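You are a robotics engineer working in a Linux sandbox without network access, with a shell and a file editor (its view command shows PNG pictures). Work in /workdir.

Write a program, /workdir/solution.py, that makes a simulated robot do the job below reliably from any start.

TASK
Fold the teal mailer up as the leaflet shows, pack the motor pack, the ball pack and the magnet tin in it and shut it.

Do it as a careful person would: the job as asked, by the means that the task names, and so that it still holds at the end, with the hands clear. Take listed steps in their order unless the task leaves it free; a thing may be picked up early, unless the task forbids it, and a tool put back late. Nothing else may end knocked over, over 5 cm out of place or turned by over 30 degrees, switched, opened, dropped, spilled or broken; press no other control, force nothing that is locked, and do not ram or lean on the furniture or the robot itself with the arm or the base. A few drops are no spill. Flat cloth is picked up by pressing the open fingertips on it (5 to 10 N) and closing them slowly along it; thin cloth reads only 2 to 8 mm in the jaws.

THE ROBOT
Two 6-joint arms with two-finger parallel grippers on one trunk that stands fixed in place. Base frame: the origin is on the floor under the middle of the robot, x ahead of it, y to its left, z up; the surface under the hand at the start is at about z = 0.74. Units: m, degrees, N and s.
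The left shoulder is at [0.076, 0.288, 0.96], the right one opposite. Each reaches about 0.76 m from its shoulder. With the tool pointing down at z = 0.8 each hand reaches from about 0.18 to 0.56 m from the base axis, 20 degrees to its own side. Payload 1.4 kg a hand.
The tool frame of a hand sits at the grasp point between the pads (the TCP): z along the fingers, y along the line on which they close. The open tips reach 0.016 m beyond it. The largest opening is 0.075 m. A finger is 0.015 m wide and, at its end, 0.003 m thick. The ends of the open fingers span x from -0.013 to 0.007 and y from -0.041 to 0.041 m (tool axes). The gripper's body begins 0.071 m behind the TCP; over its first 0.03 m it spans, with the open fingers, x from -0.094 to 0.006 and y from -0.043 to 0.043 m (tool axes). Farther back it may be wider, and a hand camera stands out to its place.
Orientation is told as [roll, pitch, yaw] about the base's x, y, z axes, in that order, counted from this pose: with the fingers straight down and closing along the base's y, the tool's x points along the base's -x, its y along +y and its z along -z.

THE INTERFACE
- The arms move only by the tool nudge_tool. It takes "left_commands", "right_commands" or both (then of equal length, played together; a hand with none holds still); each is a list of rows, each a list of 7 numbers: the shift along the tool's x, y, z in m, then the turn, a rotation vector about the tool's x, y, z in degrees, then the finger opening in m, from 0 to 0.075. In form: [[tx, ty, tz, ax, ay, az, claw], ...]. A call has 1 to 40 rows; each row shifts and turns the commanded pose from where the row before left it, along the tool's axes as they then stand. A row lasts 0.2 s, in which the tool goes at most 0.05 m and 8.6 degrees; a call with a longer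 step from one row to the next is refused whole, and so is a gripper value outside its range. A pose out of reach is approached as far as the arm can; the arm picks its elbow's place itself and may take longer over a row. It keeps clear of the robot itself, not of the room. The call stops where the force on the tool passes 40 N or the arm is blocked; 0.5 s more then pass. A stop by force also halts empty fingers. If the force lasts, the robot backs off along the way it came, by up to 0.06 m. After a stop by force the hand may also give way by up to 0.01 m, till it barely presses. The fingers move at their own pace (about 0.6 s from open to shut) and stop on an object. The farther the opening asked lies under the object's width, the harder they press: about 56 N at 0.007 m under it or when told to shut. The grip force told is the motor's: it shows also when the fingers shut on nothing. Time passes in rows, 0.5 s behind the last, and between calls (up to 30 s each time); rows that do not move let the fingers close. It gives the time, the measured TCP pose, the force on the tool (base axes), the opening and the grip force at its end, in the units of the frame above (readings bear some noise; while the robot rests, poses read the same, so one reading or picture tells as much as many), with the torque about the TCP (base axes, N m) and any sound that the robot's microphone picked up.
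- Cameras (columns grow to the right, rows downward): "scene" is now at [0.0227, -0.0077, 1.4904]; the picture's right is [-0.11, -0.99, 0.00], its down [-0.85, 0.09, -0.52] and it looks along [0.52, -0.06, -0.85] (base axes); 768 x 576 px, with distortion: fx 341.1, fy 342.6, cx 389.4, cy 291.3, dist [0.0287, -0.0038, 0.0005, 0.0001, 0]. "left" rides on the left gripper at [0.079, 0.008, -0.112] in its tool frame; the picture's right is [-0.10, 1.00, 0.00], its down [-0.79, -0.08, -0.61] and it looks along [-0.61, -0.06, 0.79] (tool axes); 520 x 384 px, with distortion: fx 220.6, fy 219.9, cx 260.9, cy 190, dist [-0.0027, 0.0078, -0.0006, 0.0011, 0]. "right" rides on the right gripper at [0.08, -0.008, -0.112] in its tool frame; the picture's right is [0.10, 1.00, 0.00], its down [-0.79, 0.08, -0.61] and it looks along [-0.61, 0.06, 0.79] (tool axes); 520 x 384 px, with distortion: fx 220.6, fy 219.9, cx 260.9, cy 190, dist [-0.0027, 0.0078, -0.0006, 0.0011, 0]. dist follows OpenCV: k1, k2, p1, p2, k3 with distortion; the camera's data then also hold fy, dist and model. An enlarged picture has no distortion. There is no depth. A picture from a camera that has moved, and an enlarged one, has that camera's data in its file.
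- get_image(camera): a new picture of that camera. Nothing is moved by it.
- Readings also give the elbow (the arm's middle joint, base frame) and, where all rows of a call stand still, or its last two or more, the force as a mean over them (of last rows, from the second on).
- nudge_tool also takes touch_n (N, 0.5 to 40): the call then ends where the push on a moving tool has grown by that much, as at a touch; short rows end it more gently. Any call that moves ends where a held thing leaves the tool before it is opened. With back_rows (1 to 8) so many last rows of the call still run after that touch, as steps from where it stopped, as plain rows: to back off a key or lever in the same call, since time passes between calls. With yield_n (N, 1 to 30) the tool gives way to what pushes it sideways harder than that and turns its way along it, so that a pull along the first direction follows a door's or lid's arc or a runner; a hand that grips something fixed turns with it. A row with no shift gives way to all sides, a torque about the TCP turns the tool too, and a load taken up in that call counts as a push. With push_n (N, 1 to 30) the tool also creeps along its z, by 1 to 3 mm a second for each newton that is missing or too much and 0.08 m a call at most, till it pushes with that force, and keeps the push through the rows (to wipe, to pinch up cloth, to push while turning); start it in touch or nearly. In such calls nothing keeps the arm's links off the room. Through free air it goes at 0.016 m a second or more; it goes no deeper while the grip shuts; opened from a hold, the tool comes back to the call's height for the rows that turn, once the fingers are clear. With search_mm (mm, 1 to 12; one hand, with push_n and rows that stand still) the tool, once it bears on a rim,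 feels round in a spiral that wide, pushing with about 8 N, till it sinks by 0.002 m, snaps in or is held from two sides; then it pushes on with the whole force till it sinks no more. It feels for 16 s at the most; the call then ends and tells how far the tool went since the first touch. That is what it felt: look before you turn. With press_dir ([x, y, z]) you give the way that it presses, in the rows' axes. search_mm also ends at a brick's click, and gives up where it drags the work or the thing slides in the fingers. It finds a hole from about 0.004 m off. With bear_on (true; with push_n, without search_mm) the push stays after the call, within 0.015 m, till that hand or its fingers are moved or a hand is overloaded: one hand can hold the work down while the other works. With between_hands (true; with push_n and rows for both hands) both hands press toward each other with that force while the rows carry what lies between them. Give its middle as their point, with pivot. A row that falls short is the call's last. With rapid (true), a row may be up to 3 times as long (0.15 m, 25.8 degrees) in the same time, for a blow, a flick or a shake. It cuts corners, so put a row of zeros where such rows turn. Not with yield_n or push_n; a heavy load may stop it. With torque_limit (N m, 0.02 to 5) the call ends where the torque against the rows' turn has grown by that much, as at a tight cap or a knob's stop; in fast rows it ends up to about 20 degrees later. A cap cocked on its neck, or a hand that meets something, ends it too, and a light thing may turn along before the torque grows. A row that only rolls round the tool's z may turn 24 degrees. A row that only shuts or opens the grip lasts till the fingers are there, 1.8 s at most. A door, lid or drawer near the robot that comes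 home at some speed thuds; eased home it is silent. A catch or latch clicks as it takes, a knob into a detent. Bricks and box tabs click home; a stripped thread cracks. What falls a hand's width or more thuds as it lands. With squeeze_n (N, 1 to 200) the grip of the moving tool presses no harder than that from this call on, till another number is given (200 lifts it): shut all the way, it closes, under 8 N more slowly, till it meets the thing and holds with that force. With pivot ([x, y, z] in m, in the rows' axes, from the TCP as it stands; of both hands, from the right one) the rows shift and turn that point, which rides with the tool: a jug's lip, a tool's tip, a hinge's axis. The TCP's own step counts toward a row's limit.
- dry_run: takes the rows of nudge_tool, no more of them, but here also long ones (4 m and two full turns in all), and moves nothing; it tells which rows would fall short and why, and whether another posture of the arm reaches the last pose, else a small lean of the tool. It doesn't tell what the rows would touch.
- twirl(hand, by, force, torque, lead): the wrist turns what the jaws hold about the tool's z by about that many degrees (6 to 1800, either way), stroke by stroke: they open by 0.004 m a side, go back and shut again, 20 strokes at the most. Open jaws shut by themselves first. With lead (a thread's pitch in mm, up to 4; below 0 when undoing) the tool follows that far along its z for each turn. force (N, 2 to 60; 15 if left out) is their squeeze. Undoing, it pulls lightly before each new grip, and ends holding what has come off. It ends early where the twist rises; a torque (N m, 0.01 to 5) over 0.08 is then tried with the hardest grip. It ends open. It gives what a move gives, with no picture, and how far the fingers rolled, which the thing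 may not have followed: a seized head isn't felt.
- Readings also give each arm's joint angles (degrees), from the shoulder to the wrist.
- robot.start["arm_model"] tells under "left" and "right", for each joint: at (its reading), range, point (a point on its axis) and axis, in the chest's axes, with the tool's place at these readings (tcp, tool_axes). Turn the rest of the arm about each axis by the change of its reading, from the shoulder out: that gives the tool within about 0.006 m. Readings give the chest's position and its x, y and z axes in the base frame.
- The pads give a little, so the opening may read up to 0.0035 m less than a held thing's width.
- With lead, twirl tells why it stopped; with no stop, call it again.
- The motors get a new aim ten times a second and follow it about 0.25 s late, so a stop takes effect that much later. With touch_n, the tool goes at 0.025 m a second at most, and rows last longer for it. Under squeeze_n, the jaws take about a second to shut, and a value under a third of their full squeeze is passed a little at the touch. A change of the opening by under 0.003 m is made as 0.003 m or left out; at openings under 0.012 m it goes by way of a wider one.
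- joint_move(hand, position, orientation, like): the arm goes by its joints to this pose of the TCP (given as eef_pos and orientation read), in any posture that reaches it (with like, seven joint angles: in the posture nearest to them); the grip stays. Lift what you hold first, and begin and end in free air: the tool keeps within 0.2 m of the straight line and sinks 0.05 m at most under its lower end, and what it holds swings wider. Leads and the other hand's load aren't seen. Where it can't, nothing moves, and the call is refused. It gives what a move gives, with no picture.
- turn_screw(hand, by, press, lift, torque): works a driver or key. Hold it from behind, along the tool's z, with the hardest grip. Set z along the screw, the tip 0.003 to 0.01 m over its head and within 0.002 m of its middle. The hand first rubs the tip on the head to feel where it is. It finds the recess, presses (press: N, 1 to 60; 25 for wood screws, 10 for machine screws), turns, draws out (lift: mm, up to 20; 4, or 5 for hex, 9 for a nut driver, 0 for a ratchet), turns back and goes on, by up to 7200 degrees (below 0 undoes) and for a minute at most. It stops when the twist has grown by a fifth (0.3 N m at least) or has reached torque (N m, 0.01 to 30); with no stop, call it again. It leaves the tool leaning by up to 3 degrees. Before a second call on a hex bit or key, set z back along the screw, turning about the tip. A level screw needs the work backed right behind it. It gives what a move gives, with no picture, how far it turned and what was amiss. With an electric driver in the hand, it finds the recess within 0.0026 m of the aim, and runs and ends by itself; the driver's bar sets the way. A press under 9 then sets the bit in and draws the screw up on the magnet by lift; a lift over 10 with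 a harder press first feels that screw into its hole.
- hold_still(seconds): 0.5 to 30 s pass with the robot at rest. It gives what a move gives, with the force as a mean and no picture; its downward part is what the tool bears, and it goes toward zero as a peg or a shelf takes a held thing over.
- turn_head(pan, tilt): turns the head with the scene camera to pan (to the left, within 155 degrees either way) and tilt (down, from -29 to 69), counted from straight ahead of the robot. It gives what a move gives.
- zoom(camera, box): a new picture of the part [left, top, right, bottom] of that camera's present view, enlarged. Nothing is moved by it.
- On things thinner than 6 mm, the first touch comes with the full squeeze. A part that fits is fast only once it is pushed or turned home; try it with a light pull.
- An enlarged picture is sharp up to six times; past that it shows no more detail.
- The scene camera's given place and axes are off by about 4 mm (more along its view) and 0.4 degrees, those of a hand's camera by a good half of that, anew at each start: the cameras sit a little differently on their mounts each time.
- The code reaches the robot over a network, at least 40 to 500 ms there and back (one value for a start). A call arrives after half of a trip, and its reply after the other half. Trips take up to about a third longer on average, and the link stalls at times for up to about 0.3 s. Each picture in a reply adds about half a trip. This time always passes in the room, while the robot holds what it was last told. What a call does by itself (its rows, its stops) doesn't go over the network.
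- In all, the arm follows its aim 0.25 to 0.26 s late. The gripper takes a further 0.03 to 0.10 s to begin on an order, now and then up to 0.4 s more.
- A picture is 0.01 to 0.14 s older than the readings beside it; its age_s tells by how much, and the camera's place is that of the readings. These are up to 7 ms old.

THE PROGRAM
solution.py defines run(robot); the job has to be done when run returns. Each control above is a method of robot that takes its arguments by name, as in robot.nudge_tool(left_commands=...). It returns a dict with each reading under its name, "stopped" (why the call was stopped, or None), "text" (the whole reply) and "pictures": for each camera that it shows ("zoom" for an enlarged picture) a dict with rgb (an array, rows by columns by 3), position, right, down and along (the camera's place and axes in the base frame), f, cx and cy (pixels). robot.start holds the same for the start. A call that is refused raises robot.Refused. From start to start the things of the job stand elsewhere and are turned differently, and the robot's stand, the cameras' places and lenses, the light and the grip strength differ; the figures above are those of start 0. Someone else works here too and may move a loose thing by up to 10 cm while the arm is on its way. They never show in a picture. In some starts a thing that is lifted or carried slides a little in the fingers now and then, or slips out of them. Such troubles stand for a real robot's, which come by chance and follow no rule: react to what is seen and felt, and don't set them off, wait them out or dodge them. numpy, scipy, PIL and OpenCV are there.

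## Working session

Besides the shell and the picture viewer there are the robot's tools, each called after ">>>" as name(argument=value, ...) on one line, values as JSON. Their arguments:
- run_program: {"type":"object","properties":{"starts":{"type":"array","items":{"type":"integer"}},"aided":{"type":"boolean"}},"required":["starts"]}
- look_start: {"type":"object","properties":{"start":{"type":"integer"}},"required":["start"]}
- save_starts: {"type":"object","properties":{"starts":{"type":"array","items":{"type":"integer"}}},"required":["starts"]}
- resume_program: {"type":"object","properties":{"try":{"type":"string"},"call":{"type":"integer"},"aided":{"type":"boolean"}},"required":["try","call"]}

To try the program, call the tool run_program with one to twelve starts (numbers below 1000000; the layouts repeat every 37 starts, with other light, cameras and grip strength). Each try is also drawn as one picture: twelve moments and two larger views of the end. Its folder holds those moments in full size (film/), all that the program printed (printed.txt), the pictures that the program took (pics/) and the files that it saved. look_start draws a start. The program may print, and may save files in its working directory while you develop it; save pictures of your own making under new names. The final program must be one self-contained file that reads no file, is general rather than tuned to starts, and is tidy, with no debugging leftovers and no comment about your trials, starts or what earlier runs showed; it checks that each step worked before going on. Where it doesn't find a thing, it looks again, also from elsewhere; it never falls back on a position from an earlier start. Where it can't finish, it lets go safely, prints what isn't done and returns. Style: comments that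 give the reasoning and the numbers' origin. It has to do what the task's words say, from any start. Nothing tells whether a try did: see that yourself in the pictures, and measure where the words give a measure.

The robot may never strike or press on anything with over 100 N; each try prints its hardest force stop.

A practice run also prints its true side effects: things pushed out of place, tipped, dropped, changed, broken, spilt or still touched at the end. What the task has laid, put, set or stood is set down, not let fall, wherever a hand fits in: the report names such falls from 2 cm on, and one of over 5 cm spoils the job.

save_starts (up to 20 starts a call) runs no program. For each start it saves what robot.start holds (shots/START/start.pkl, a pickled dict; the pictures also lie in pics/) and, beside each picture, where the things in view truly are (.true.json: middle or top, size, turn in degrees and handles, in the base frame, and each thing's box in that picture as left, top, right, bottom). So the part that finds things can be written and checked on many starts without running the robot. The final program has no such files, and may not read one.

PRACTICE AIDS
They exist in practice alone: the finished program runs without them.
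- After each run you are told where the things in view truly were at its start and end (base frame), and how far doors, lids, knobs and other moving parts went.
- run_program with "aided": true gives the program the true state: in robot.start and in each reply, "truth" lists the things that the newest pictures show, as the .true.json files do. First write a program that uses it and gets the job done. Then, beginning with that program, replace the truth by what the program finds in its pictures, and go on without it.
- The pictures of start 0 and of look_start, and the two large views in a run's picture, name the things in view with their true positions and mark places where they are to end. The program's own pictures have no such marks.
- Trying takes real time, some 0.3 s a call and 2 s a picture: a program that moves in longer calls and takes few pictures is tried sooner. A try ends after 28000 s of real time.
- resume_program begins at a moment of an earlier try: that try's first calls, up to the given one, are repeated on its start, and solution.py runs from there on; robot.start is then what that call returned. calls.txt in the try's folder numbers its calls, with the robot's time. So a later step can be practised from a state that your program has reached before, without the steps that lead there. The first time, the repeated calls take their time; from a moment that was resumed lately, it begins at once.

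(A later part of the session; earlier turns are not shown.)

```bash
cd /workdir && cat src/c_see.py src/e_cal.py src/f_job.py
```

```text
class View:
    """A picture with its camera; pose has the picture's right, its down and the line of sight as axes."""

    def __init__(self, picture):
        self.rgb, self.lens = picture['rgb'], picture
        R = Rotation.from_matrix(np.c_[picture['right'], picture['down'], picture['along']]).as_matrix()
        self.told = frame(R, np.array(picture['position']) * 1000 - TABLE * EZ)
        self.pose = self.told

    def pixels(self, points, pose=None):
        pose = self.pose if pose is None else pose
        local = (np.asarray(points, float) - pose[:3, 3]) @ pose[:3, :3]
        depth = np.maximum(local[..., 2], 1.)
        x, y = local[..., 0] / depth, local[..., 1] / depth
        if self.lens.get('dist') is not None:
            k1, k2, p1, p2, _ = self.lens['dist']
            r = np.minimum(x * x + y * y, 4)   # the polynomial holds only inside the picture
            g = 1 + k1 * r + k2 * r * r
            x, y = x * g + 2 * p1 * x * y + p2 * (r + 2 * x * x), y * g + p1 * (r + 2 * y * y) + 2 * p2 * x * y
        return np.stack([x * self.lens['f'] + self.lens['cx'], y * self.lens.get('fy', self.lens['f']) + self.lens['cy']], -1)

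    def inside(self, u, border=3):
        return (u > border).all(-1) & (u < np.array(self.rgb.shape[1::-1]) - 1 - border).all(-1)

    def from_above(self, xs, ys, z):
        """The picture laid out on a level plane: rows go with xs, columns with ys."""
        x, y = np.meshgrid(xs, ys, indexing='ij')
        u = self.pixels(np.stack([x, y, np.full(x.shape, z)], -1)).astype(np.float32)
        return cv2.remap(self.rgb, u[..., 0], u[..., 1], cv2.INTER_LINEAR)


def tealness(rgb):
    """About 70 on the card, near 0 on its dark cut edges and on the robot, below 0 on wood."""
    rgb = rgb.astype(np.float32)
    return (rgb[..., 1] + rgb[..., 2]) / 2 - rgb[..., 0]


def on_table(x, y, yaw):
    """Frame of the box; at yaw 0 its front faces the robot."""
    return frame(turn(EZ * (yaw - 90)), (x, y, 0))


def table_pose(box):
    return np.array([box[0, 3], box[1, 3], np.degrees(np.arctan2(box[0, 0], -box[1, 0]))])


def rim_samples(outline, spacing):
    """Points along a polygon, with its direction and its outward normal there."""
    ahead = np.roll(outline, -1, 0)
    winding = np.sign(np.sum(outline[:, 0] * ahead[:, 1] - outline[:, 1] * ahead[:, 0]))
    rows = []
    for a, b in zip(outline, ahead):
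        count = int(np.linalg.norm(b - a) / spacing)
        d = unit(b - a)
        rows += [[*(a + (b - a) * (i + .5) / count), 0, *d, 0, d[1] * winding, -d[0] * winding, 0] for i in range(count)]
    return np.array(rows).reshape(-1, 3, 3)


def in_panel(name, points):
    """Which points, given in the flat blank's X and Y, lie in that panel."""
    a = PANELS[name][3]
    b = np.roll(a, -1, 0)
    x, y = points[..., :1], points[..., 1:2]
    rise = np.where(b[:, 1] == a[:, 1], 1e-9, b[:, 1] - a[:, 1])
    return (((a[:, 1] > y) != (b[:, 1] > y)) & (x < a[:, 0] + (y - a[:, 1]) * (b[:, 0] - a[:, 0]) / rise)).sum(-1) % 2 == 1


def flat_rim():
    """The flat blank's rim on its top face, and which of those samples belong to the four slots."""
    rim = np.concatenate([rim_samples(panel[3], 4) for panel in PANELS.values()])
    beyond = rim[:, 0] + 4 * rim[:, 2]
    tabs = (np.abs(rim[:, 0, 0]) > 228) & (np.abs(np.abs(rim[:, 0, 1]) - 28.5) < 13)
    rim = rim[~np.any([in_panel(name, beyond) for name in PANELS], 0) & ~tabs]
    slot = np.array([(-2.6, -11.6), (2.6, -11.6), (2.6, 11.6), (-2.6, 11.6)])
    slots = np.concatenate([rim_samples(slot + (x, y), 3) for x in (-91.6, 91.6) for y in (-28.4, 28.4)])
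    samples = np.r_[rim, slots * [[1], [1], [-1]]]
    samples[:, 0, 2] = CARD
    return samples, np.arange(len(samples)) >= len(rim)


FLAT_RIM, IS_SLOT = flat_rim()
ARM_LENGTH = 150.   # in a camera's pose, a turn is weighed as the shift it makes this far away


def find_blank(view):
    """The flat blank's frame by matching its shape at every turn, and the share of it that is seen as teal."""
    cell = 5.
    xs, ys = np.arange(-100, 1050, cell), np.arange(-700, 700, cell)
    teal = (tealness(view.from_above(xs, ys, CARD)) > 25).astype(np.float32)
    best = (-np.inf,)
    for yaw in range(-180, 180, 3):
        shape = np.zeros((131, 131), np.uint8)
        for _, _, _, outline in PANELS.values():
            corners = place(on_table(0, 0, yaw), np.c_[outline, 0 * outline[:, 0]])[:, 1::-1] / cell + 65
            cv2.fillPoly(shape, [np.int32(corners * 16)], 1, shift=4)
        border = cv2.dilate(shape, np.ones((7, 7), np.uint8)) - shape
        _, score, _, (j, i) = cv2.minMaxLoc(cv2.matchTemplate(teal, shape.astype(np.float32) - border, cv2.TM_CCORR))
        best = max(best, (score / shape.sum(), xs[i + 65], ys[j + 65], yaw))
    return on_table(*best[1:]), best[0]


def edge_offsets(image, u, normal, reach, level, blocked):
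    """How far from each pixel u, along its normal, the image falls most steeply, and whether it clearly does."""
    steps = np.arange(-reach - 1.5, reach + 1.6, .5)
    at = (u[:, None] + normal[:, None] * steps[:, None]).transpose(2, 0, 1)[::-1]
    values = map_coordinates(image, at, order=1, mode='nearest')
    fall = (values[:, :-4] - values[:, 4:]) * (map_coordinates(blocked, at[..., 2:-2], order=0, cval=1) == 0)
    steps = steps[2:-2]
    j = np.clip(np.argmax(fall * (1 - .3 * np.abs(steps) / reach), 1), 1, len(steps) - 2)
    before, peak, after = (fall[np.arange(len(j)), j + k] for k in (-1, 0, 1))
    offset = steps[j] + .5 * np.clip((before - after) / np.minimum(2 * (before - 2 * peak + after), -1e-6), -1, 1)
    return offset, (peak > .25 * level) & (before > 0) & (after > 0)


def nudged(pose, x):
    return frame(turn(np.degrees(x[3:] / ARM_LENGTH)) @ pose[:3, :3], pose[:3, 3] + x[:3])


def sight_blank(view, pose, reaches):
    """The camera's pose over the flat blank, refined from a guess by the blank's edges. Gives it with the square
    root of its information matrix, or None where too few edges fit."""
    teal = cv2.GaussianBlur(tealness(view.rgb), (0, 0), .7)
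    if (teal > 25).mean() < .02:
        return None
    level = np.median(teal[teal > 25])
    teal = np.clip(teal, 0, level)
    black = ((view.rgb.max(-1) < 95) & (teal < 12)).astype(np.uint8)   # the grippers; cut edges are too thin to count
    blocked = cv2.dilate(cv2.morphologyEx(black, cv2.MORPH_OPEN, np.ones((9, 9), np.uint8)), np.ones((9, 9), np.uint8))
    for reach in reaches:
        seen = view.inside(view.pixels(FLAT_RIM[:, 0], pose)) & ((FLAT_RIM[:, 0] - pose[:3, 3]) @ pose[:3, 2] > 20)
        points, along, outward = FLAT_RIM[seen & ~(IS_SLOT & (reach > 5))].transpose(1, 0, 2)
        if len(points) < 60:
            return None
        u = view.pixels(points, pose)
        normal = (view.pixels(points + .1 * along, pose) - u)[:, ::-1] * [1, -1]
        normal *= np.sign(np.sum(normal * (view.pixels(points + .1 * outward, pose) - u), 1))[:, None]
        normal /= np.linalg.norm(normal, axis=1)[:, None] + 1e-12
        offset, clear = edge_offsets(teal, u, normal, reach, level, blocked)
        J = np.stack([np.sum((view.pixels(points, nudged(pose, .01 * e)) - u) * normal, 1) / .01 for e in np.eye(6)], 1)
        weight = clear * 1.
        for _ in range(6):
            information = J.T @ (J * weight[:, None]) + np.eye(6) * (2 if reach > 5 else .01)
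            x = np.linalg.solve(information, J.T @ (weight * offset))
            weight = clear / (1 + ((offset - J @ x) / (reach / 4 + .1)) ** 2) ** 2
        pose = nudged(pose, x)
    if np.sum(weight > .25) < max(50, .4 * len(points)):
        return None
    # However sharp the fit, the arms follow their model only to about a third of a millimetre.
    spread = .6 * np.linalg.inv(information) + np.diag([.3] * 3 + [.25] * 3) ** 2
    return pose, np.linalg.cholesky(np.linalg.inv(spread)).T


SIDE = {'left': -1, 'right': 1}
PARKED = frame(stance(10, 0, 300), (380, -70, 210))   # right hand, in the frame of BENCH: clear of the scene camera's view
BENCH = on_table(370, 0, 0)

# Stances and tip places of the right hand, in the frame of BENCH, that between them move every joint widely.
SURVEY = [((60, 350, 310), (180, 70, 80)), ((0, 0, 50), (130, 80, 80)), ((0, 0, 60), (120, -40, 70)),
          ((70, 300, 350), (80, 90, 100)), ((60, 270, 300), (190, 0, 110)), ((70, 310, 210), (20, 30, 130)),
          ((50, 30, 230), (110, 30, 90))]

# Spreads of the unknowns, from what the robot's description says of its errors (mm and degrees).
ARM_SPREAD = [2.] * 6 + [4, 4, 3, .7, .7, .7] + [2.5] * 3 + [.35] * 3
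SCENE_SPREAD = [4, 4, 7, .5, .5, .5]


class Eyes:
    """The cameras, and the calibration that ties them and the arms to the table."""

    def __init__(self, rig):
        self.rig, self.robot = rig, rig.robot
        self.scene = View(self.robot.start['pictures']['scene'])
        self.scene_error = np.zeros(6)
        self.sightings, self.blanks = [], []

    def camera_pose(self, camera, told, q, x):
        """Where a camera truly is for these errors x of its own."""
        if camera == 'scene':
            return told @ twist(x)
        return self.rig.arms[camera].tip(q, x) @ self.rig.mount[camera] @ twist(x[12:])

    def errors(self, camera):
        return self.scene_error if camera == 'scene' else self.rig.arms[camera].error

    def placed(self, view, camera):
        view.camera, view.q = camera, None
        if camera != 'scene':
            view.q = self.rig.arms[camera].solve(view.told @ inv(self.rig.mount[camera]), self.rig.joints(camera), margin=-2)[0]
        view.pose = self.camera_pose(camera, view.told, view.q, self.errors(camera))
        return view

    def whole(self, camera):
        return self.placed(View(self.robot.get_image(camera=camera)['pictures'][camera]), camera)

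    def close_up(self, points):
        """The part of the scene camera's view that holds these points, enlarged."""
        u = self.placed(self.scene, 'scene').pixels(points)
        size = np.array(self.scene.rgb.shape[1::-1])
        half = size * np.clip((np.ptp(u, axis=0) / size).max() / 2 + .015, 1 / 12, .5)
        middle = np.clip((u.min(0) + u.max(0)) / 2, half, size - half)
        box = np.r_[middle - half, middle + half].round().astype(int).tolist()
        return self.placed(View(self.robot.zoom(camera='scene', box=box)['pictures']['zoom']), 'scene')

    def note(self, view, reaches):
        """Adds a view of the blank, as it lies now, to the calibration."""
        found = sight_blank(view, inv(on_table(*self.blanks[-1])) @ view.pose, reaches)
        if found is not None:
            self.sightings.append((view, len(self.blanks) - 1, *found))
        return found is not None

    def adjust(self):
        """Fits the errors of both arms and of the scene camera, and the blank's places, to all sightings."""
        part = {'left': slice(0, 18), 'right': slice(18, 36), 'scene': slice(36, 42)}
        x = np.r_[self.errors('left'), self.errors('right'), self.scene_error, np.ravel(self.blanks)]
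        prior = 1 / np.r_[ARM_SPREAD, ARM_SPREAD, SCENE_SPREAD, np.full(len(x) - 42, np.inf)] ** 2

        def misfit(sighting, x):
            view, k, pose, root = sighting
            model = inv(on_table(*x[42 + 3 * k:45 + 3 * k])) @ self.camera_pose(view.camera, view.told, view.q, x[part[view.camera]])
            return root @ np.r_[model[:3, 3] - pose[:3, 3], np.radians(rotvec(model[:3, :3] @ pose[:3, :3].T)) * ARM_LENGTH]

        for turn_no in range(6):
            H, g, sizes = np.diag(prior), -prior * x, []
            for sighting in self.sightings:
                used = np.r_[np.arange(42)[part[sighting[0].camera]], 42 + 3 * sighting[1] + np.arange(3)]
                r, J = misfit(sighting, x), np.zeros((6, len(x)))
                for i in used:
                    J[:, i] = (misfit(sighting, x + .01 * np.eye(len(x))[i]) - r) / .01
                sizes.append(np.linalg.norm(r))
                weight = 1 / (1 + (sizes[-1] / 6) ** 2) if turn_no > 1 else 1.   # a wrong sighting must not spoil the rest
                H, g = H + weight * J.T @ J, g - weight * J.T @ r
            x = x + np.linalg.solve(H, g)
        self.scene_error, self.blanks = x[part['scene']], list(x[42:].reshape(-1, 3))
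        for hand in HANDS:
            self.rig.arms[hand].error = x[part[hand]]
        return np.array(sizes)


def at(R, point, tip=(0, 0, 0)):
    """Frame with axes R that brings this place of the fingertip (tool axes) to the point."""
    return frame(R, np.asarray(point, float) - R @ np.asarray(tip, float))


CORNER = np.array([6., 0, 0])   # of the fingertip, on the camera's side: it is lowest when the hand leans that way


def ramp(T, gap, first, last, rows=4):
    """Ways that stay at T while the force changes."""
    return [Way(T, gap, force) for force in np.linspace(first, last, rows + 1)[1:]]


def pressing(T, force, gap=0., high=50):
    """Down onto T. The tips touch before the force grows, or the soft wrist would swing them aside."""
    return [Way(frame(p=z * EZ) @ T, gap, pace=pace) for z, pace in ((high, 35), (6, 20), (-2, 4))] + ramp(T, gap, -4 * EZ, -force * EZ, 5)


def lifting(T, force, gap=0., high=50):
    return ramp(T, gap, -force * EZ, 0 * EZ, 3) + [Way(frame(p=z * EZ) @ T, gap, pace=pace) for z, pace in ((6, 4), (high, 35))]


class Job:
    def __init__(self, robot):
        self.rig = Rig(robot)
        self.eyes = Eyes(self.rig)
        self.box = None
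        self.folds = {name: 0. for name in PANELS if name != 'bottom'}

    def go(self, left=None, right=None, base=None, **options):
        """Moves the hands along ways in the box's frame. Ways are written for the right hand; the left one's are mirrored."""
        base = self.box if base is None else base
        plans = {hand: [way.seen_from(base, hand == 'left') for way in ways]
                 for hand, ways in (('left', left), ('right', right)) if ways}
        return self.rig.move(plans, **options)

    def tip(self, hand):
        """Where that hand is in the box's frame, mirrored for the left one."""
        T = inv(self.box) @ self.rig.where(hand)
        return mirrored(T) if hand == 'left' else T

    def blank_points(self):
        return place(self.box, FLAT_RIM[:, 0])

    def park(self, gap=0.):
        self.go(left=[Way(PARKED, gap)], right=[Way(PARKED, gap)], base=BENCH)

    def find_flat(self):
        """Finds the flat blank wherever it lies."""
        self.box, score = find_blank(self.eyes.whole('scene'))
        self.eyes.blanks.append(table_pose(self.box))
        if score < .6 or not self.eyes.note(self.eyes.close_up(self.blank_points()), (20, 14, 8, 5, 3, 2, 2)):
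            self.eyes.blanks.pop()
            return False
        self.eyes.adjust()
        self.box = on_table(*self.eyes.blanks[-1])
        return True

    def calibrate(self):
        for hand in HANDS:
            self.rig.jump(hand, Way(PARKED).seen_from(BENCH, hand == 'left').T)
        if not self.find_flat():
            raise Trouble('the blank is not to be seen')
        for angles, point in SURVEY:
            ways = [Way(frame(stance(*angles), point), 75)]
            self.go(left=ways, right=ways, base=BENCH)
            self.rig.rest()
            for hand in HANDS:
                self.eyes.note(self.eyes.whole(hand), (30, 30, 20, 20, 12, 8, 5, 3, 2, 2))
        self.park()
        sizes = self.eyes.adjust()
        self.box = on_table(*self.eyes.blanks[-1])
        return sizes

    def drag(self, target):
        """Slides the flat blank to the target under two fingertips that press on its side flaps."""
        start, end = table_pose(self.box), table_pose(target)
        count = int(max(np.linalg.norm((end - start)[:2]) / 12, abs(end - start)[2] / 3)) + 2
        boxes = [on_table(*pose) for pose in np.linspace(start, end, count)]
        axes = {hand: Way(frame(stance(22, 345, 330))).seen_from(BENCH, hand == 'left').T[:3, :3] for hand in HANDS}
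        spots = {hand: [place(box, (SIDE[hand] * 135, 0, CARD)) for box in boxes] for hand in HANDS}
        down = -10 * EZ
        self.rig.move({hand: [Way(at(axes[hand], spots[hand][0] + 90 * EZ))] for hand in HANDS})
        self.rig.move({hand: pressing(at(axes[hand], spots[hand][0], CORNER), 10) for hand in HANDS})
        aims = {hand: self.rig.where(hand)[:3, 3] + spots[hand][-1] - spots[hand][0] for hand in HANDS}
        self.rig.move({hand: [Way(at(axes[hand], b, CORNER), force=down + 4 * unit(b - a + 1e-9))
                              for a, b in zip(spots[hand], spots[hand][1:])] for hand in HANDS})
        for _ in range(2):   # the soft wrists trail; the tips stick to the card and so tell what is missing
            lags = {hand: (aims[hand] - self.rig.where(hand)[:3, 3]) * [1, 1, 0] for hand in HANDS}
            if 2 < max(map(np.linalg.norm, lags.values())) < 30:
                self.rig.move({hand: [self.rig.goal[hand].shifted(lags[hand], pace=5)] for hand in HANDS})
        self.rig.move({hand: lifting(at(axes[hand], spots[hand][-1], CORNER), 10, high=90) for hand in HANDS})
        self.park()
```

```bash
cd /workdir && cat dev/dev.py dev/prim.py
```

```text
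# ---------------------------------------------------------------- development harness
import pickle,zlib,base64,traceback,time
np.set_printoptions(precision=1,suppress=True,linewidth=220)
SHORT={'front':'F','back':'B','lid':'LID','tuck':'TK'}
for _s in ('left','right'):
    for _n,_k in (('front ear','FE'),('back ear','BE'),('wing','W'),('outer','O'),('top','T'),('inner','I')): SHORT[f'{_s} {_n}']=_s[0].upper()+_k
def _nm(n): return n[12:].replace('wall top','top').replace(' wall','').replace('lid wing','wing').replace(' flap','')
class Spy:
    def __init__(s,robot): s._r=robot; s.start=robot.start; s.n=0; s.ang={}; s.tb=None; s.items={}; s.fresh=set(); s.eat(robot.start)
    def eat(s,r):
        for t in r.get('truth',[]):
            if t['name']=='teal mailer': s.tb=(np.array(t['centre'])*1000,t['yaw']+90,t['tilt']); s.fresh.add('box')
            elif 'now' in t: s.ang[_nm(t['name'])]=t['now']; s.fresh.add(_nm(t['name']))
            elif 'centre' in t: s.items[t['name']]=t
    def __getattr__(s,k):
        f=getattr(s._r,k)
        if not callable(f): return f
        def g(*a,**kw):
            s.n+=1; r=f(*a,**kw)
            if k in('zoom','get_image'): s.eat(r)
            extra=[l for l in r['text'].split('\n') if not l.startswith(('time_s','left_','right_','chest','head')) and l.strip() and 'joints allow' not in l and not l.startswith('stops so far')]
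            if k not in('zoom','get_image') and extra: print('   !!',s.n,' '.join(extra)[:200])
            return r
        return g
class Dev(Job):
    def say(s,tag,hands=HANDS):
        t='%-9s #%d'%(tag,s.rig.robot.n)
        for h in hands:
            T=s.tip(h); G=inv(s.box)@s.rig.goal[h].T; F=-s.box[:3,:3].T@s.rig.load(h); f=s.box[:3,:3].T@s.rig.felt(h)
            if h=='left': G=mirrored(G); F=F*[-1,1,1]; f=f*[-1,1,1]
            t+=' | %s %s e%s F%s f%s'%(h[0],T[:3,3],T[:3,3]-G[:3,3],F.round().astype(int),f)
            if s.rig.goal[h].gap>0 or s.rig.opening(h)>1: t+=' g%.1f'%s.rig.opening(h)
        print(t)
    def truebox(s):
        c,yaw,tilt=s.rig.robot.tb; return s.warp@on_table(c[0],c[1],yaw)
    def anchor(s):
        c,yaw,tilt=s.rig.robot.tb; s.warp=s.box@inv(on_table(c[0],c[1],yaw))
    def peek(s,tag='',ctr=(0,30,40),half=240,adopt=False,cam=None):
        spy=s.rig.robot; spy.fresh=set()
        v=s.eyes.whole(cam) if cam else s.eyes.close_up(place(s.box,np.array(ctr)+half*np.array([[-1,0,0],[1,0,0]])))
        d=table_pose(inv(s.box)@s.truebox()@on_table(0,0,180).T[:4,:4]*1) if 0 else None
        D=inv(s.box)@s.truebox()
        print('  ~%s'%tag,('box d=%s tilt %s'%(np.r_[D[:2,3],np.degrees(np.arctan2(D[1,0],D[0,0]))],spy.tb[2]) if 'box' in spy.fresh else ''),' '.join('%s %.0f'%(SHORT[n],spy.ang[n]) for n in SHORT if n in spy.fresh and abs(spy.ang[n])>=.5))
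        s.folds.update(spy.ang)
        if adopt: s.box=s.truebox()
        return v
    def save(s,name):
        spy=s.rig.robot; st=dict(rig={k:v for k,v in s.rig.__dict__.items() if k not in('robot','reply')},reply={k:v for k,v in s.rig.reply.items() if k!='pictures'},
            job={k:v for k,v in s.__dict__.items() if k not in('rig','eyes')},scene={**s.eyes.scene.lens,'rgb':None},err=s.eyes.scene_error,spy=(spy.n,spy.ang,spy.tb,spy.items))
        st['rig']['arms']={h:a.__dict__ for h,a in s.rig.arms.items()}; st['rig']['goal']={h:g.__dict__ for h,g in s.rig.goal.items()}
        open(name+'.state','wb').write(base64.b64encode(zlib.compress(pickle.dumps(st)))); print('SAVED',name,'at call',spy.n)
    @classmethod
    def load(c,spy,blob):
        st=pickle.loads(zlib.decompress(base64.b64decode(blob))); s=c.__new__(c); s.__dict__.update(st['job'])
        def mk(k,d): o=k.__new__(k); o.__dict__.update(d); return o
        s.rig=mk(Rig,st['rig']); s.rig.robot=spy; s.rig.reply=st['reply']
        s.rig.arms={h:mk(Arm,d) for h,d in s.rig.arms.items()}; s.rig.goal={h:mk(Way,d) for h,d in s.rig.goal.items()}
        s.eyes=mk(Eyes,dict(rig=s.rig,robot=spy,scene=View({**st['scene'],'rgb':np.zeros((576,768,3),np.uint8)}),scene_error=st['err'],sightings=[],blanks=[]))
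        spy.n,spy.ang,spy.tb,spy.items=st['spy']; return s
def run(robot):
    spy=Spy(robot)
    try: main(Dev.load(spy,STATE) if STATE else Dev(spy))
    except Exception: print(traceback.format_exc()[-900:])


def finger_points():
    """The edges of one finger near its end, in tool axes with its inner face at y = 0."""
    depth = np.arange(0, 60.)
    thick, slope = np.interp(depth, [0, 26, 71], [1.9, 6.5, 24]), -5 - .95 * depth
    return np.concatenate([np.c_[x + 0 * depth, y + 0 * depth, -depth] for x in (6, slope) for y in (0, thick)])


FINGER = finger_points()


def behind(folds, name, R, point, sink=0., gap=0.):
    """The frame at which the fingers just touch a panel's outer face, their tips by that point of it or lower."""
    F = panel_frames(folds)[name]
    T = frame(R, place(F, (*point, 0)) - sink * EZ)
    finger = FINGER + gap / 2 * EY
    local = place(inv(F) @ T, np.r_[finger, finger * [1, -1, 1]])
    return frame(p=-F[:3, 2] * local[in_panel(name, local), 2].max()) @ T


def pinch(point, bearing, side=1):
    """Fingers on both faces of the flat blank, pointing along that bearing."""
    z = np.array([cosd(bearing), sind(bearing), 0])
    return frame(np.c_[np.cross(-side * EZ, z), -side * EZ, z], (*point, CARD / 2))


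def hold(s, hand, R, point, gap=0., force=19., high=120):
    T = at(R, point, CORNER)
    s.go(**{hand: [Way(frame(p=high * EZ) @ T, gap)] + pressing(T, 10, gap)})
    T = frame(p=-s.rig.FLEX * s.rig.felt(hand)[2] * EZ * np.sign(1)) @ s.tip(hand)
    s.go(**{hand: ramp(T, gap, -12 * EZ, -force * EZ)})
    return T


def unhold(s, hand, high=120):
    way = s.rig.goal[hand]
    T = inv(s.box) @ way.T
    T = mirrored(T) if hand == 'left' else T
    s.go(**{hand: lifting(T, -way.force[2], way.gap, high)})


def catch(s, hand, R, edge, push, angles, torque):
    """edge(a): lower rim of the cut edge at lift a; push: level direction into the card."""
    corner = np.array([6, 1.9 * np.sign(R[:, 1] @ push), 0])
    T = at(R, edge(0), corner)
    s.go(**{hand: [Way(frame(p=z * EZ - 4 * push) @ T, pace=pace) for z, pace in ((40, 35), (5, 20), (-.5, 3))]})
    level = (place(s.tip(hand), corner)[2] - s.rig.FLEX * s.rig.felt(hand)[2]) * EZ
    print('level', level[2])
    T = frame(p=level) @ T
    s.go(**{hand: ramp(T, 0, 0 * push, 8 * push) + [Way(frame(p=z * EZ) @ T, force=8 * push) for z in np.linspace(0, .8, 6)]})
    s.say('pre', [hand])
    s.go(**{hand: [Way(at(R, edge(a) + level + .8 * EZ, corner), force=8 * (cosd(a) * push - sind(a) * EZ) + min(a / 6, 1) * torque * (sind(a) * push + cosd(a) * EZ))
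                   for a in angles]})
    return corner


def lv(a, b, c):
    return stance(np.hypot(a, b), np.degrees(np.arctan2(b, a)), c)


def keyed(keys, a):
    keys = np.array(keys, float)
    return lv(*[np.interp(a, keys[:, 0], keys[:, i]) for i in (1, 2, 3)])


def swap(name):
    return name.replace('left', '#').replace('right', 'left').replace('#', 'right')


def seen_by(s, hand):
    return dict(s.folds) if hand == 'right' else {swap(k): v for k, v in s.folds.items()}


def pushing(folds, name, a, R, point, force, sink=0.):
    folds = {**folds, name: a}
    return Way(behind(folds, name, R, point, sink), force=force * panel_frames(folds)[name][:3, 2], pace=12)


def clear_of(way, by):
    return Way(frame(p=-by * unit(way.force)) @ way.T, pace=15)


def withdrawn(way, by):
    return Way(way.T @ frame(p=-by * EZ), way.gap)


EAR_KEYS = {'front': [(0, 50, -25, 240), (90, 50, -15, 242), (148, 50, 0, 245)],
            'back': [(0, 56, 20, 300), (60, 54, 14, 290), (90, 55, -4, 270), (148, 55, -28, 258)]}


def fold_ear(s, hand, wall, top=146):
    name, folds = f'right {wall} ear', seen_by(s, hand)
    point = (133, 72 if wall == 'back' else -72)
    way = lambda a, f: pushing(folds, name, a, keyed(EAR_KEYS[wall], a), point, f)
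    start = clear_of(way(folds[name], 1), 10)
    s.go(**{hand: [Way(frame(p=(50, 0, 50)) @ start.T), start]}); s.say('by', [hand])
    s.go(**{hand: [way(a, np.interp(a - folds[name], [0, 12, 146], [.5, 2.6, 2.2])) for a in np.linspace(folds[name], top, 20)]})
    s.say('ear', [hand]); s.rig.rest(9); s.peek()
    s.go(**{hand: [way(a, f) for a, f in zip(np.linspace(top, 75, 7), np.linspace(2, 0, 7))] + [Way(frame(p=(50, 0, 60)) @ way(75, 0).T)]})


def grab(s, hand, side=35):
    """Pinches the front wall."""
    T = panel_frames(s.folds)['front'] @ pinch((45, -54 - 28), 90 + side)
    s.go(**{hand: [withdrawn(Way(T, 24), 60), Way(T, 24, pace=15), Way(T, 0)]})
    s.grip = pinch((45, -54 - 28), 90 + side)
    s.say('grab', [hand])


def carry(s, hand, target, angle, force):
    if target is not None:
        s.go(**{hand: [Way(panel_frames(s.folds)['front'] @ s.grip)]})
        start, end = table_pose(s.box), table_pose(target)
        for pose in np.linspace(start, end, 2)[1:]:
            s.box = on_table(*pose)
            s.go(**{hand: [Way(frame(p=.5 * EZ) @ panel_frames(s.folds)['front'] @ s.grip, pace=8)]})
    T = panel_frames({'front': angle})['front'] @ s.grip
    s.go(**{hand: [Way(T)] + ramp(T, 0, 0 * EZ, -force * EZ)})
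    s.folds['front'] = angle
    s.say('carry', [hand])


def let_go(s, hand, angle=89):
    T = panel_frames({'front': angle})['front'] @ s.grip
    s.go(**{hand: [Way(T), Way(T, 24), withdrawn(Way(T, 24), 60)]})


EAR_KEYS = {'front': [(0, 30, -14, 215), (50, 34, -14, 220), (90, 30, -2, 225), (148, 25, 3, 228)],
            'back': [(0, 58, 10, 300), (50, 54, 12, 295), (90, 55, -4, 270), (148, 55, -28, 258)]}


SIDE_KEYS = [(0, 52, -8, 275), (45, 50, -10, 272), (90, 35, -18, 270), (130, 22, -24, 270), (180, 8, -28, 270), (215, 0, -33, 270), (270, 0, -33, 270)]


def side_folds(a):
    """Outer wall first; then the two creases of the top share the rest."""
    outer = min(90., a - min(a, 15) * .9)
    return {'right outer': outer, 'right top': (a - outer) / 2, 'right inner': (a - outer) / 2}


def side_way(a, Y=-6):
    folds, R = side_folds(a), keyed(SIDE_KEYS, a)
    F = panel_frames(folds)['right inner']
    force = np.interp(a, [0, 25, 100, 125, 180, 230, 270], [.5, 1.8, 1.8, 4, 4, 3, 0]) * F[:3, 2]
    if a <= 180:
        T = behind(folds, 'right inner', R, (212, Y))
        gap = np.interp(a, [120, 170], [0, 62])
        return Way(T @ frame(p=gap / 2 * np.sign(R[0, 1]) * EY), gap, force, pace=10)
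    tip = place(F, (212, Y, 0))
    outside = 99.8 + np.interp(a, [180, 195, 225], [10, 8, 0])
    gap = outside - tip[0]
    return Way(frame(R, ((outside + tip[0]) / 2, Y, tip[2] + 2)), gap, force * [0, 0, 1], pace=6)


def let_go(s, hand, angle=89):
    T = panel_frames({'front': angle})['front'] @ s.grip
    s.go(**{hand: [Way(T)]})
    s.go(**{hand: [Way(T, 24)]})
    s.go(**{hand: [withdrawn(Way(T, 24), 60)]})
    s.folds['front'] = 89.


def away(s, hand):
    s.go(**{hand: [Way(frame(stance(25, 0, 300), (270, -10, 190)))]})


WALL_KEYS = {'front': [(70, 33, -2, 0), (110, 28, -10, -10), (150, 20, -20, -20)],
             'back': [(45, 52, -14, 0), (80, 45, -8, 0), (122, 38, 15, 0), (130, 33, 16, -5), (152, 20, 14, -15)]}


def wall_way(wall, a, r, torque, sink=0., drag=0.):
    """Pushes a wall, or the lid that goes on from it, r mm from its crease with that torque (N mm)."""
    push = torque / r
    folds = {wall: a, 'lid': push * max(r - 63, 0) / 23}
    name = wall if r < 63 else 'lid' if r < 168 else 'tuck'
    point = (35, -54 - r) if wall == 'front' else (15, 54 + r)
    n = panel_frames(folds)[name][:3, 2]
    d = unit(n - drag * EZ)
    return Way(behind(folds, name, keyed(WALL_KEYS[wall], a), point, sink), force=push * d / (d @ n), pace=20)


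def overbend(s, wall, top=150):
    torque = lambda a: np.interp(a, [128, 135, 140, 150], [280, 480, 630, 800])
    s.go(right=[wall_way(wall, a, 54, torque(a), drag=.7) for a in np.arange(130, top + 1, 2)])
    s.rig.rest(12); s.say(wall, ['right']); s.peek(half=170)


def fold_back(s):
    a0 = s.folds['back']
    up = lambda a: np.clip((a - 50) / 40, 0, 1)
    way = lambda a, torque: wall_way('back', a, 224 - 22 * up(a), torque, 22 * (1 - up(a)))
    start = way(a0, 0).shifted(12 * EY)
    s.go(right=[start.shifted(35 * EZ - 40 * EY), start.shifted(35 * EZ), start] + [way(a, min(280, 10 * (a - a0))) for a in np.linspace(a0, 122, 15)])
    s.rig.rest(4); s.say('122', ['right']); s.peek()
    s.go(right=[wall_way('back', a, r, 260, drag=.6) for a, r in zip(np.linspace(122, 128, 15), np.linspace(202, 54, 15))]); s.say('slid', ['right']); s.peek()
    overbend(s, 'back')
    s.go(right=[wall_way('back', a, r, t) for a, r, t in zip(np.linspace(146, 122, 12), np.linspace(54, 200, 12), np.interp(np.arange(12), [0, 3, 11], [400, 150, 0]))]
         + [wall_way('back', a, 200, 0) for a in np.linspace(115, 80, 6)] + [wall_way('back', 80, 200, 0).shifted(50 * EZ + 30 * EX)])
    s.peek(adopt=True)


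def press_front(s):
    a0 = s.folds['front']
    start = wall_way('front', a0 - 10, 54, 0)
    s.go(right=[start.shifted(60 * EZ), start] + [wall_way('front', a, 54, 4.6 * (a - a0), drag=np.interp(a, [80, 110], [0, .7])) for a in np.linspace(a0, 126, 12)])
    overbend(s, 'front')
    s.go(right=[wall_way('front', a, 54, 3 * max(a - 90, 0)) for a in np.linspace(146, 78, 14)] + [wall_way('front', 78, 54, 0).shifted(60 * EZ)])
    s.peek(adopt=True)


def prefold(s, hand):
    other = 'left' if hand == 'right' else 'right'
    W, R = panel_frames({'front': 90})['front'] @ s.grip, keyed(SIDE_KEYS, 0)
    s.go(**{other: [Way(W), Way(hinge(EY, np.array([229., 0, 0]), 4.8) @ W, pace=5)], hand: [Way(frame(R, (250, -6, 90)))]})
    s.go(**{hand: [Way(frame(R, (245, -6, 8))), Way(frame(R, (213, -6, 4)), pace=12)]})
    s.go(**{other: [Way(W, pace=5)] + ramp(W, 0, 0 * EZ, -12 * EZ)})
    s.go(**{hand: [side_way(a) for a in np.r_[np.arange(22, 91, 8.5), np.arange(100, 181, 10), np.arange(187, 230, 7)]]})
```

```bash
cd /workdir && cat dev/design.py dev/dry.py dev/lib.py dev/mont.py; for i in 1 6 8 11 12; do echo "--- x$i"; cat dev/x$i.py; done
```

```text
import pickle,sys,os
for f in ('a_geo','b_card'): exec(open(f'/workdir/src/{f}.py').read())
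np.set_printoptions(precision=1,suppress=True,linewidth=200)
_st=pickle.load(open('/workdir/shots/16/start.pkl','rb')); ARMS={h:Arm(_st,h) for h in HANDS}
def boxT(x,y=0,yaw=0): return frame(turn(EZ*(yaw-90)),[x,y,0])
def _finger():
    P=[]
    for z in np.r_[0:12:2.,12:90:4.]:
        xm=np.interp(z,[0,56,66,90],[-5,-58,-94,-94]); th=np.interp(z,[0,26,71,90],[1.9,6.5,24,24])
        for x in np.linspace(xm,6,max(3,int((6-xm)/5))):
            P+=[(x,0,-z),(x,th,-z)]
    return np.array(P)
FING=_finger()
def _boxpts(lo,hi,d=8):
    g=np.stack(np.meshgrid(*[np.linspace(a,b,max(2,int((b-a)/d)+1)) for a,b in zip(lo,hi)]),-1).reshape(-1,3)
    return g[((g==lo)|(g==hi)).any(1)]
def _cyl(a,b,r,n=14):
    a,b=np.array(a,float),np.array(b,float); u=unit(b-a); v=unit(np.cross(u,[.3,.5,.81])); w=np.cross(u,v)
    return np.array([p+r*(cosd(t)*v+sind(t)*w) for p in np.linspace(a,b,max(2,int(np.linalg.norm(b-a)/10))) for t in np.arange(n)*360/n])
BODY=np.r_[_boxpts([-94,-43,-104],[6,43,-87]),_cyl([-44,0,-104],[-44,0,-156],30),_cyl([-44,0,-156],[-44,0,-215],38),_boxpts([70,-22,-153],[100,22,-120]),_cyl([0,0,-100],[80,0,-135],10,6)]
def handpts(gap):
    return np.r_[FING+[0,gap/2,0],(FING+[0,gap/2,0])*[1,-1,1],BODY]
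SDF={}
for n,(_,_,_,o) in PANELS.items():
    m=np.ones((700,700),np.uint8); cv2.fillPoly(m,[np.int32(np.round((o+[350,300])*16))],0,shift=4); SDF[n]=cv2.distanceTransform(m,cv2.DIST_L2,5)
def cardclear(P,folds,skip=()):
    best=(999,'',None)
    for n,F in panel_frames(folds).items():
        if n in skip: continue
        L=place(inv(F),P); d=SDF[n][np.clip(np.round(L[:,1]+300),0,699).astype(int),np.clip(np.round(L[:,0]+350),0,699).astype(int)]
        d=np.hypot(d,np.maximum(np.abs(L[:,2]-1.5)-1.5,0)); i=d.argmin()
        if d[i]<best[0]: best=(d[i],n,i)
    return best
RAD=np.array([45,45,40,35,30,10,15,3.]); NAMES=['up','fore','w1','w2','motor','body','cam','fing']
def skel(h,q,gap=0):
    a=ARMS[h]; L=a.links(q); P=np.einsum('nij,nj->ni',L[:,:3,:3],a.points)+L[:,:3,3]; T=L[-1]@a.tool
    seg=lambda A,B,n=7:np.linspace(A,B,n); t=lambda *p:place(T,p); j5=t(-44,0,-183); g=gap/2
    S=[seg(P[1],P[2]),seg(P[2],P[3],12),seg(P[3],j5),seg(j5,P[4],3),seg(t(-44,0,-160),t(-44,0,-105)),np.r_[seg(t(-84,-33,-95),t(-4,-33,-95)),seg(t(-84,33,-95),t(-4,33,-95))],seg(t(0,0,-100),t(85,0,-137)),
       np.r_[tuple(seg(t(0,s*g,0),t(x,s*(g+20),-68)) for s in (-1,1) for x in (-3,-85))]]
    return np.concatenate(S),np.concatenate([np.full(len(s),i) for i,s in enumerate(S)])
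def bodyclear(S,k):
    def bx(lo,hi): return np.linalg.norm(np.maximum(np.maximum(np.array(lo)-S,S-hi),0),axis=1)
    d=np.minimum(np.minimum(bx([-100,-135,-700],[158,135,105]),bx([-100,-130,100],[122,130,450])),bx([-100,-360,130],[118,360,290]))-RAD[k]; d[k==0]=99
    return d.min(),NAMES[k[d.argmin()]]
Q0=np.array([20,40,80,40,90,0.])
def ik(h,T,q0=None):
    best=None
    for q in ([q0] if q0 is not None else [])+[Q0,Q0+[0,0,0,0,0,80],Q0-[0,0,0,0,0,80],np.array([0,20,120,-30,90,0.])]:
        r=ARMS[h].solve(T,q,margin=0)
        if best is None or r[1]<best[1]: best=r
        if r[1]<.1: break
    return best
def check(B,folds,hands,near=14,q0={}):
    """hands: {hand:(T box frame,gap[,skip])} -> margins"""
    out={};S={}
    for h,v in hands.items():
        T,gap=v[:2]; q,e=ik(h,B@T,q0.get(h)); lim=ARMS[h].limits.copy(); lim[2,0]=14; lim[4]=[15,165]
        m=np.minimum(q-lim[:,0],lim[:,1]-q); out[h[0]+' joint']=(m.min()-e,'J%d %s'%(m.argmin()+1,q.round().astype(int)),q)
        L=handpts(gap); far=-L[:,2]>near; P=place(T,L[far])
        d,n,i=cardclear(P,folds,v[2] if len(v)>2 else ()); out[h[0]+' card']=(d,n+' '+str(L[far][i].round().astype(int)))
        out[h[0]+' table']=(P[:,2].min(),'')
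        S[h]=skel(h,q,gap); out[h[0]+' body']=bodyclear(*S[h])
    if len(S)==2:
        (A,a),(C,c)=S['left'],S['right']; D=np.linalg.norm(A[:,None]-C,axis=2)-RAD[a][:,None]-RAD[c]; i,j=np.unravel_index(D.argmin(),D.shape)
        out['arms']=(D.min()-20,NAMES[a[i]]+'-'+NAMES[c[j]])
    return out
def show(tag,o): print(tag,' | '.join('%s %.0f %s'%(k,v[0],v[1]) for k,v in o.items() if v[0]<25 or 'joint' in k))
def draw(folds,hands,az=-60,el=25,size=420,span=520,ctr=(0,20,80),items=()):
    f=-np.array([cosd(el)*cosd(az),cosd(el)*sind(az),sind(el)]); r=unit(np.cross(f,EZ)); V=np.c_[r,np.cross(f,r),f]
    im=np.full((size,size,3),235,np.uint8); Z=np.full((size,size),1e9); to=lambda P:(np.asarray(P)-ctr)@V*[size/span,size/span,1]+[size/2,size/2,0]
    yy,xx=np.mgrid[:size,:size]
    def poly(P,col):
        u=to(P); n=np.cross(u-u.mean(0),np.roll(u,-1,0)-u.mean(0)).sum(0)
        if abs(n[2])<1e-6: return
        m=np.zeros((size,size),np.uint8); cv2.fillPoly(m,[np.int32(u[:,:2]*16)],1,shift=4); cv2.polylines(m,[np.int32(u[:,:2]*16)],True,2,1,shift=4)
        z=np.clip(u[0,2]-(n[0]*(xx-u[0,0])+n[1]*(yy-u[0,1]))/n[2],u[:,2].min(),u[:,2].max()); k=(m>0)&(z<Z); Z[k]=z[k]
        N=unit(np.cross(P-P.mean(0),np.roll(P,-1,0)-P.mean(0)).sum(0)); im[k]=np.array(col)*(.6+.4*abs(N@unit([.3,-.5,.8]))); im[k&(m==2)]=np.array(col)*.35
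    for n,F in panel_frames(folds).items(): o=PANELS[n][3]; poly(place(F,np.c_[o,np.full(len(o),1.5)]),(170,160,40))
    from scipy.spatial import ConvexHull
    for h,v in hands.items():
        T,g=v[0],v[1]/2
        fg=np.array([(x,y,-z) for z,xm,th in ((0,-5,1.9),(26,-29,6.5),(66,-60,22),(87,-60,24)) for x in (xm,6) for y in (g,g+th)])
        for pts in (fg,fg*[1,-1,1],_boxpts([-94,-43,-104],[6,43,-87],200),_cyl([-44,0,-104],[-44,0,-215],32,6)[[*range(6),*range(-6,0)]],_boxpts([70,-22,-153],[100,22,-120],200)):
            P=place(T,pts)
            for s in ConvexHull(P).simplices: poly(P[s],(90,90,230) if h=='right' else (90,200,230))
    return im
def sheet(ims,cols,name='/tmp/m.png'):
    ims=list(ims); ims+=[ims[0]*0]*(-len(ims)%cols); cv2.imwrite(name,np.vstack([np.hstack(ims[i:i+cols]) for i in range(0,len(ims),cols)]))
def search(f,x0,sig,n=400,seed=0):
    rng=np.random.default_rng(seed); x=np.array(x0,float); b=f(x); sig=np.array(sig,float)
    for i in range(n):
        y=x+sig*rng.normal(size=len(x))*(rng.random(len(x))<.6)*(1.05-i/n)**1.5; v=f(y)
        if v>b: x,b=y,v
    return x,b
def worst(o,cap=30): return -np.log(sum(np.exp(-min(v[0],cap)/2) for v in o.values()))*2
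exec(open('/workdir/src/c_see.py').read()); exec(open('/workdir/src/d_rig.py').read())
exec(open('/workdir/src/f_job.py').read().split('def ramp')[0]); _p=open('/workdir/dev/prim.py').read(); exec(_p)
def lv(a,b,c):
    """stance from a lean vector (toward X, toward Y)"""
    return stance(np.hypot(a,b),np.degrees(np.arctan2(b,a)),c)
"""Runs solution.py (dev build with STATE) on a perfect kinematic robot, to catch reach errors and body clearances."""
import sys,io,contextlib,os
os.chdir('/tmp')
exec(open('/workdir/dev/design.py').read().split("exec(open('/workdir/src/c_see.py')")[0])
G={}; exec(open('/workdir/solution.py').read(),G)
log=[]
def move(rig,plans,**o):
    tr={}
    for h,ways in plans.items():
        tr[h]=[]
        for w in ways:
            try: t=rig.track(h,[w])
            except G['Trouble']:
                print('UNREACH',h,w.T[:3,3],rig.arms[h].solve(w.T,rig.posture[h],rig.arms[h].error)); raise
            tr[h]+=t; q=rig.posture[h]; lim=rig.arms[h].limits; m=np.minimum(q-lim[:,0],lim[:,1]-q); S=skel(h,q,w.gap); b=bodyclear(*S)
            line=sys._getframe(2).f_code.co_name
            if m.min()<6 or b[0]<8 or q[2]>158: log.append('%s %s J%d %.0f q%s body %.0f %s'%(line,h,m.argmin()+1,m.min(),q.round().astype(int),*b))
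        rig.sent[h]=tr[h][-1][0]
    rig.robot.n+=1
    return True
R=G['Rig']; R.move=move; R.rest=lambda s,t=.5:None; R.where=lambda s,h:s.goal[h].T; R.felt=lambda s,h:s.goal[h].force; R.opening=lambda s,h:max(s.goal[h].gap,2.2)
D=G['Dev']; D.say=lambda *a,**k:None; D.peek=lambda *a,**k:None; D.save=lambda *a:None
class Fake: start={}
G['run'](Fake()); seen={}
for l in log: seen.setdefault(tuple(l.split()[:3]),[]).append(l)
for k,v in seen.items(): print(len(v),v[len(v)//2])
print('dry done')
import json,pickle,zlib,base64,glob,sys
for f in sorted(glob.glob('/workdir/src/[a-y]_*.py')): exec(open(f).read())
np.set_printoptions(precision=1,suppress=True,linewidth=200)
from PIL import Image
def pic(path):
    d=json.load(open(path.replace('.png','.json'))); d['rgb']=np.array(Image.open(path).convert('RGB')); 
    if 'f' not in d: d['f']=d['fx']
    return d
def state(path): return pickle.loads(zlib.decompress(base64.b64decode(open(path).read())))
def show(im,name='/tmp/m.png'): Image.fromarray(np.asarray(im,np.uint8)).save(name)
import sys
from PIL import Image, ImageDraw
def mont(files,cols,w,out='/tmp/m.png'):
    ims=[Image.open(f).convert('RGB') for f in files]
    h=int(w*ims[0].height/ims[0].width); rows=(len(ims)+cols-1)//cols
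    W=Image.new('RGB',(w*cols,h*rows))
    for i,im in enumerate(ims):
        im=im.resize((w,h),Image.LANCZOS); ImageDraw.Draw(im).text((3,3),files[i].split('/')[-1],fill=(255,255,0))
        W.paste(im,((i%cols)*w,(i//cols)*h))
    W.save(out)
if __name__=='__main__': mont(sys.argv[3:],int(sys.argv[1]),int(sys.argv[2]))
--- x1
def main(s):
    print(s.calibrate()); s.anchor(); print('blank',table_pose(s.box),'true',s.rig.robot.tb)
    target=on_table(360 if s.box[0,3]<370 else 385,0,0)
    for i in range(2):
        s.drag(target); print(s.find_flat(),table_pose(s.box)); s.peek()
        if apart(s.box,target)[0]<8 and apart(s.box,target)[1]<2: break
    s.save('flat')
--- x6
def main(s):
    R=stance(35,0,0); X=30
    def edge(a,out=0,x=X): return np.array([x,54-(171+out)*cosd(a)-1.5*sind(a),1.5+(171+out)*sind(a)-1.5*cosd(a)])
    def tilt(a): return hinge(-EX,np.array([0,54,1.5]),a)
    s.go(right=[Way(at(R,edge(0,5)+120*EZ,CORNER))])
    TH=hold(s,'left',turn(-EX*14)@stance(30,0,0),(-15,98,3),20)
    C=catch(s,'right',R,edge,EY,(.3,.6,1,1.5,2,3,4,6,9,12,16,20,25,30,35),2.3); s.rig.rest(6); s.say('35'); s.peek(ctr=(0,0,60))
    s.go(right=[Way(at(R,edge(a),C),force=h*EY) for a,h in ((30,6),(25,4),(20,2),(15,0))]+[Way(at(R,edge(15,15),C))]); s.peek(ctr=(0,0,60))
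    R=turn(EX*6)@R
    a0=s.folds['back']+.37*s.folds['front']
    def face(a,r=153):
        Q=tilt(a); over=np.interp(a,[50,80],[18,0])
        return Q@behind({},'front',(X,54-171+18*sind(a)),Q[:3,:3].T@R) if a>70 else at(R,edge(a),(0,np.sign(R[1,1])*5,-18))
    s.go(right=[Way(frame(p=-12*EY)@face(a0)),Way(face(a0),force=4*EY)]); s.say('over',['right'])
    s.go(right=[Way(face(a),force=np.interp(a,[15,60,90],[5,2.6,2.2])*EY+.8*cosd(a)*EZ) for a in np.linspace(a0,92,18)]); s.rig.rest(10); s.say('90'); s.peek(ctr=(0,0,60))
    s.go(right=[Way(face(a)) for a in np.arange(85,40,-5)]+[Way(frame(p=-30*EY)@face(45))]); s.peek(ctr=(0,0,60))
    s.save('b1')
    a0=s.folds['back']; folds={'front':s.folds['front']}
    G=pinch((45,-54-28),90+42)
    def P(a,f): return tilt(a)@panel_frames({'front':f})['front']@G
    T=P(a0,folds['front'])
    s.go(right=[Way(T@frame(p=(0,0,-70)),30),Way(T,30,pace=15),Way(T,0)]); s.say('pinched')
    unhold(s,'left'); s.go(left=[Way(frame(stance(20,0,0),(230,0,200)))])
    s.go(right=[Way(P(a,f),force=-4*EZ*min(f/20,1)) for a,f in zip(np.linspace(a0,0,12),np.linspace(0,90,12))]); s.say('90',['right']); s.peek()
    for top in (120,128,136,144):
        s.go(right=[Way(P(0,f),force=-(6+(top-120)/4)*EZ) for f in np.linspace(90,top,8)]); s.rig.rest(10); s.say(str(top),['right']); print(rotvec(s.tip('right')[:3,:3]@P(0,top)[:3,:3].T)); s.peek()
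        s.go(right=[Way(P(0,f),force=-3*EZ) for f in np.linspace(top,80,8)]+[Way(P(0,80),30)]); s.peek()
        s.go(right=[Way(P(0,80),0)])
    s.save('f')
--- x8
def main(s):
    def tilt(a): return hinge(-EX,np.array([0,54,1.5]),a)
    a0=s.folds['back']
    G=pinch((45,-54-28),90+42)
    def P(a,f,y=-20): return frame(p=y*EY)@tilt(a)@panel_frames({'front':f})['front']@G
    T=P(a0,0,0)
    s.go(right=[Way(T@frame(p=(0,0,-70)),30),Way(T,30,pace=15),Way(T,0)])
    unhold(s,'left'); s.go(left=[Way(frame(stance(20,0,0),(260,0,200)))])
    s.go(right=[Way(P(a0,0))]+[Way(P(a,f),force=-4*EZ*min(f/20,1)) for a,f in zip(np.linspace(a0,0,12),np.linspace(0,90,12))]); s.peek()
    s.go(right=[Way(P(0,f,0),force=-7*EZ,pace=8) for f in np.linspace(90,128,8)]); s.rig.rest(12); s.say('128',['right']); s.peek()
    s.go(right=[Way(P(0,f,0),force=-2*EZ) for f in np.linspace(128,78,8)]+[Way(P(0,78,0),30),withdrawn(Way(P(0,78,0),30),70)]); s.peek(adopt=True)
    s.save('f')
    TH=hold(s,'left',stance(35,0,0),(192,30,3),20)
    way=lambda a,f:pushing({'lid':5*f/1.2},'back',a,None,None,0)
    def way(a,f):
        folds={'back':a,'lid':5*f}
        up=np.clip((a-50)/40,0,1)
        return Way(behind(folds,'tuck',lv(45,-10+25*np.clip((a-80)/45,0,1),0),(-20,278-22*up),22*(1-up)),force=f*panel_frames(folds)['tuck'][:3,2],pace=25)
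    a0=s.folds['back']; start=clear_of(way(a0,.01),14)
    s.go(right=[Way(frame(p=50*EZ)@start.T),start]); s.say('by',['right'])
    s.go(right=[way(a,min(1.3,(a-a0)/20)) for a in np.linspace(a0,130,16)]); s.rig.rest(12); s.say('130'); s.peek()
    s.go(right=[way(a,0) for a in np.linspace(125,62,10)]+[Way(frame(p=50*EZ)@way(62,0).T)]); unhold(s,'left'); s.go(right=[Way(frame(stance(20,0,0),(260,0,260)))]); s.peek(adopt=True)
    s.save('b2')
    TH=hold(s,'left',stance(30,0,0),(40,0,3),30)
    for wall in ('front','back'):
        fold_ear(s,'right',wall); s.peek(adopt=True)
    s.save('re')
--- x11
def main(s):
    hold(s,'left',stance(35,0,0),(192,30,3),20)
    fold_back(s); s.go(right=[Way(frame(stance(35,0,0),(150,-30,200)))]); press_front(s); unhold(s,'left'); away(s,'right'); s.peek(adopt=True); s.save('walls')
    grab(s,'left'); carry(s,'left',on_table(385,0,0),90,12); s.peek(adopt=True)
    for wall in ('front','back'): fold_ear(s,'right',wall)
    s.peek(adopt=True); s.save('ears')
    prefold(s,'right'); s.say('229'); s.peek(half=170); s.save('str')
    for a in (245,260,270):
        s.go(right=[side_way(a)],squeeze_n=12); s.say(str(a),['right']); s.peek(half=170)
    w=side_way(270); s.go(right=[Way(w.T,0,-8*EZ)],squeeze_n=20); s.say('squeeze',['right']); s.peek(half=170)
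    s.save('sq')
--- x12
def main(s):
    R=keyed(SIDE_KEYS,270)
    def w(gap,z,F=0): return Way(frame(R,(99.8-gap/2,-6,z)),gap,(0,0,F),pace=6)
    def shut(z,F=0): return Way(w(10,z).T,0,(0,0,F),pace=2)
    s.go(right=[w(26,18)]); s.go(right=[shut(18)]); s.say('shut',['right']); s.peek(half=120,ctr=(70,0,30))
    for S in (20,10,6,4):
        s.go(right=[shut(18)]*5,squeeze_n=S); s.say('S%d'%S,['right']); s.peek(half=120,ctr=(70,0,30))
        if S<15:
            s.go(right=[shut(10,-S)],squeeze_n=S); s.say('down',['right']); s.peek(half=120,ctr=(70,0,30))
            if s.folds['right top']>80: break
    s.peek(cam='right')
    s.go(right=[Way(w(10,14).T,26)]); s.peek(half=120,ctr=(70,0,30))
    s.go(right=[withdrawn(Way(w(10,14).T,26),80)]); away(s,'right'); s.peek(half=120,ctr=(70,0,30))
    s.save('side')
```

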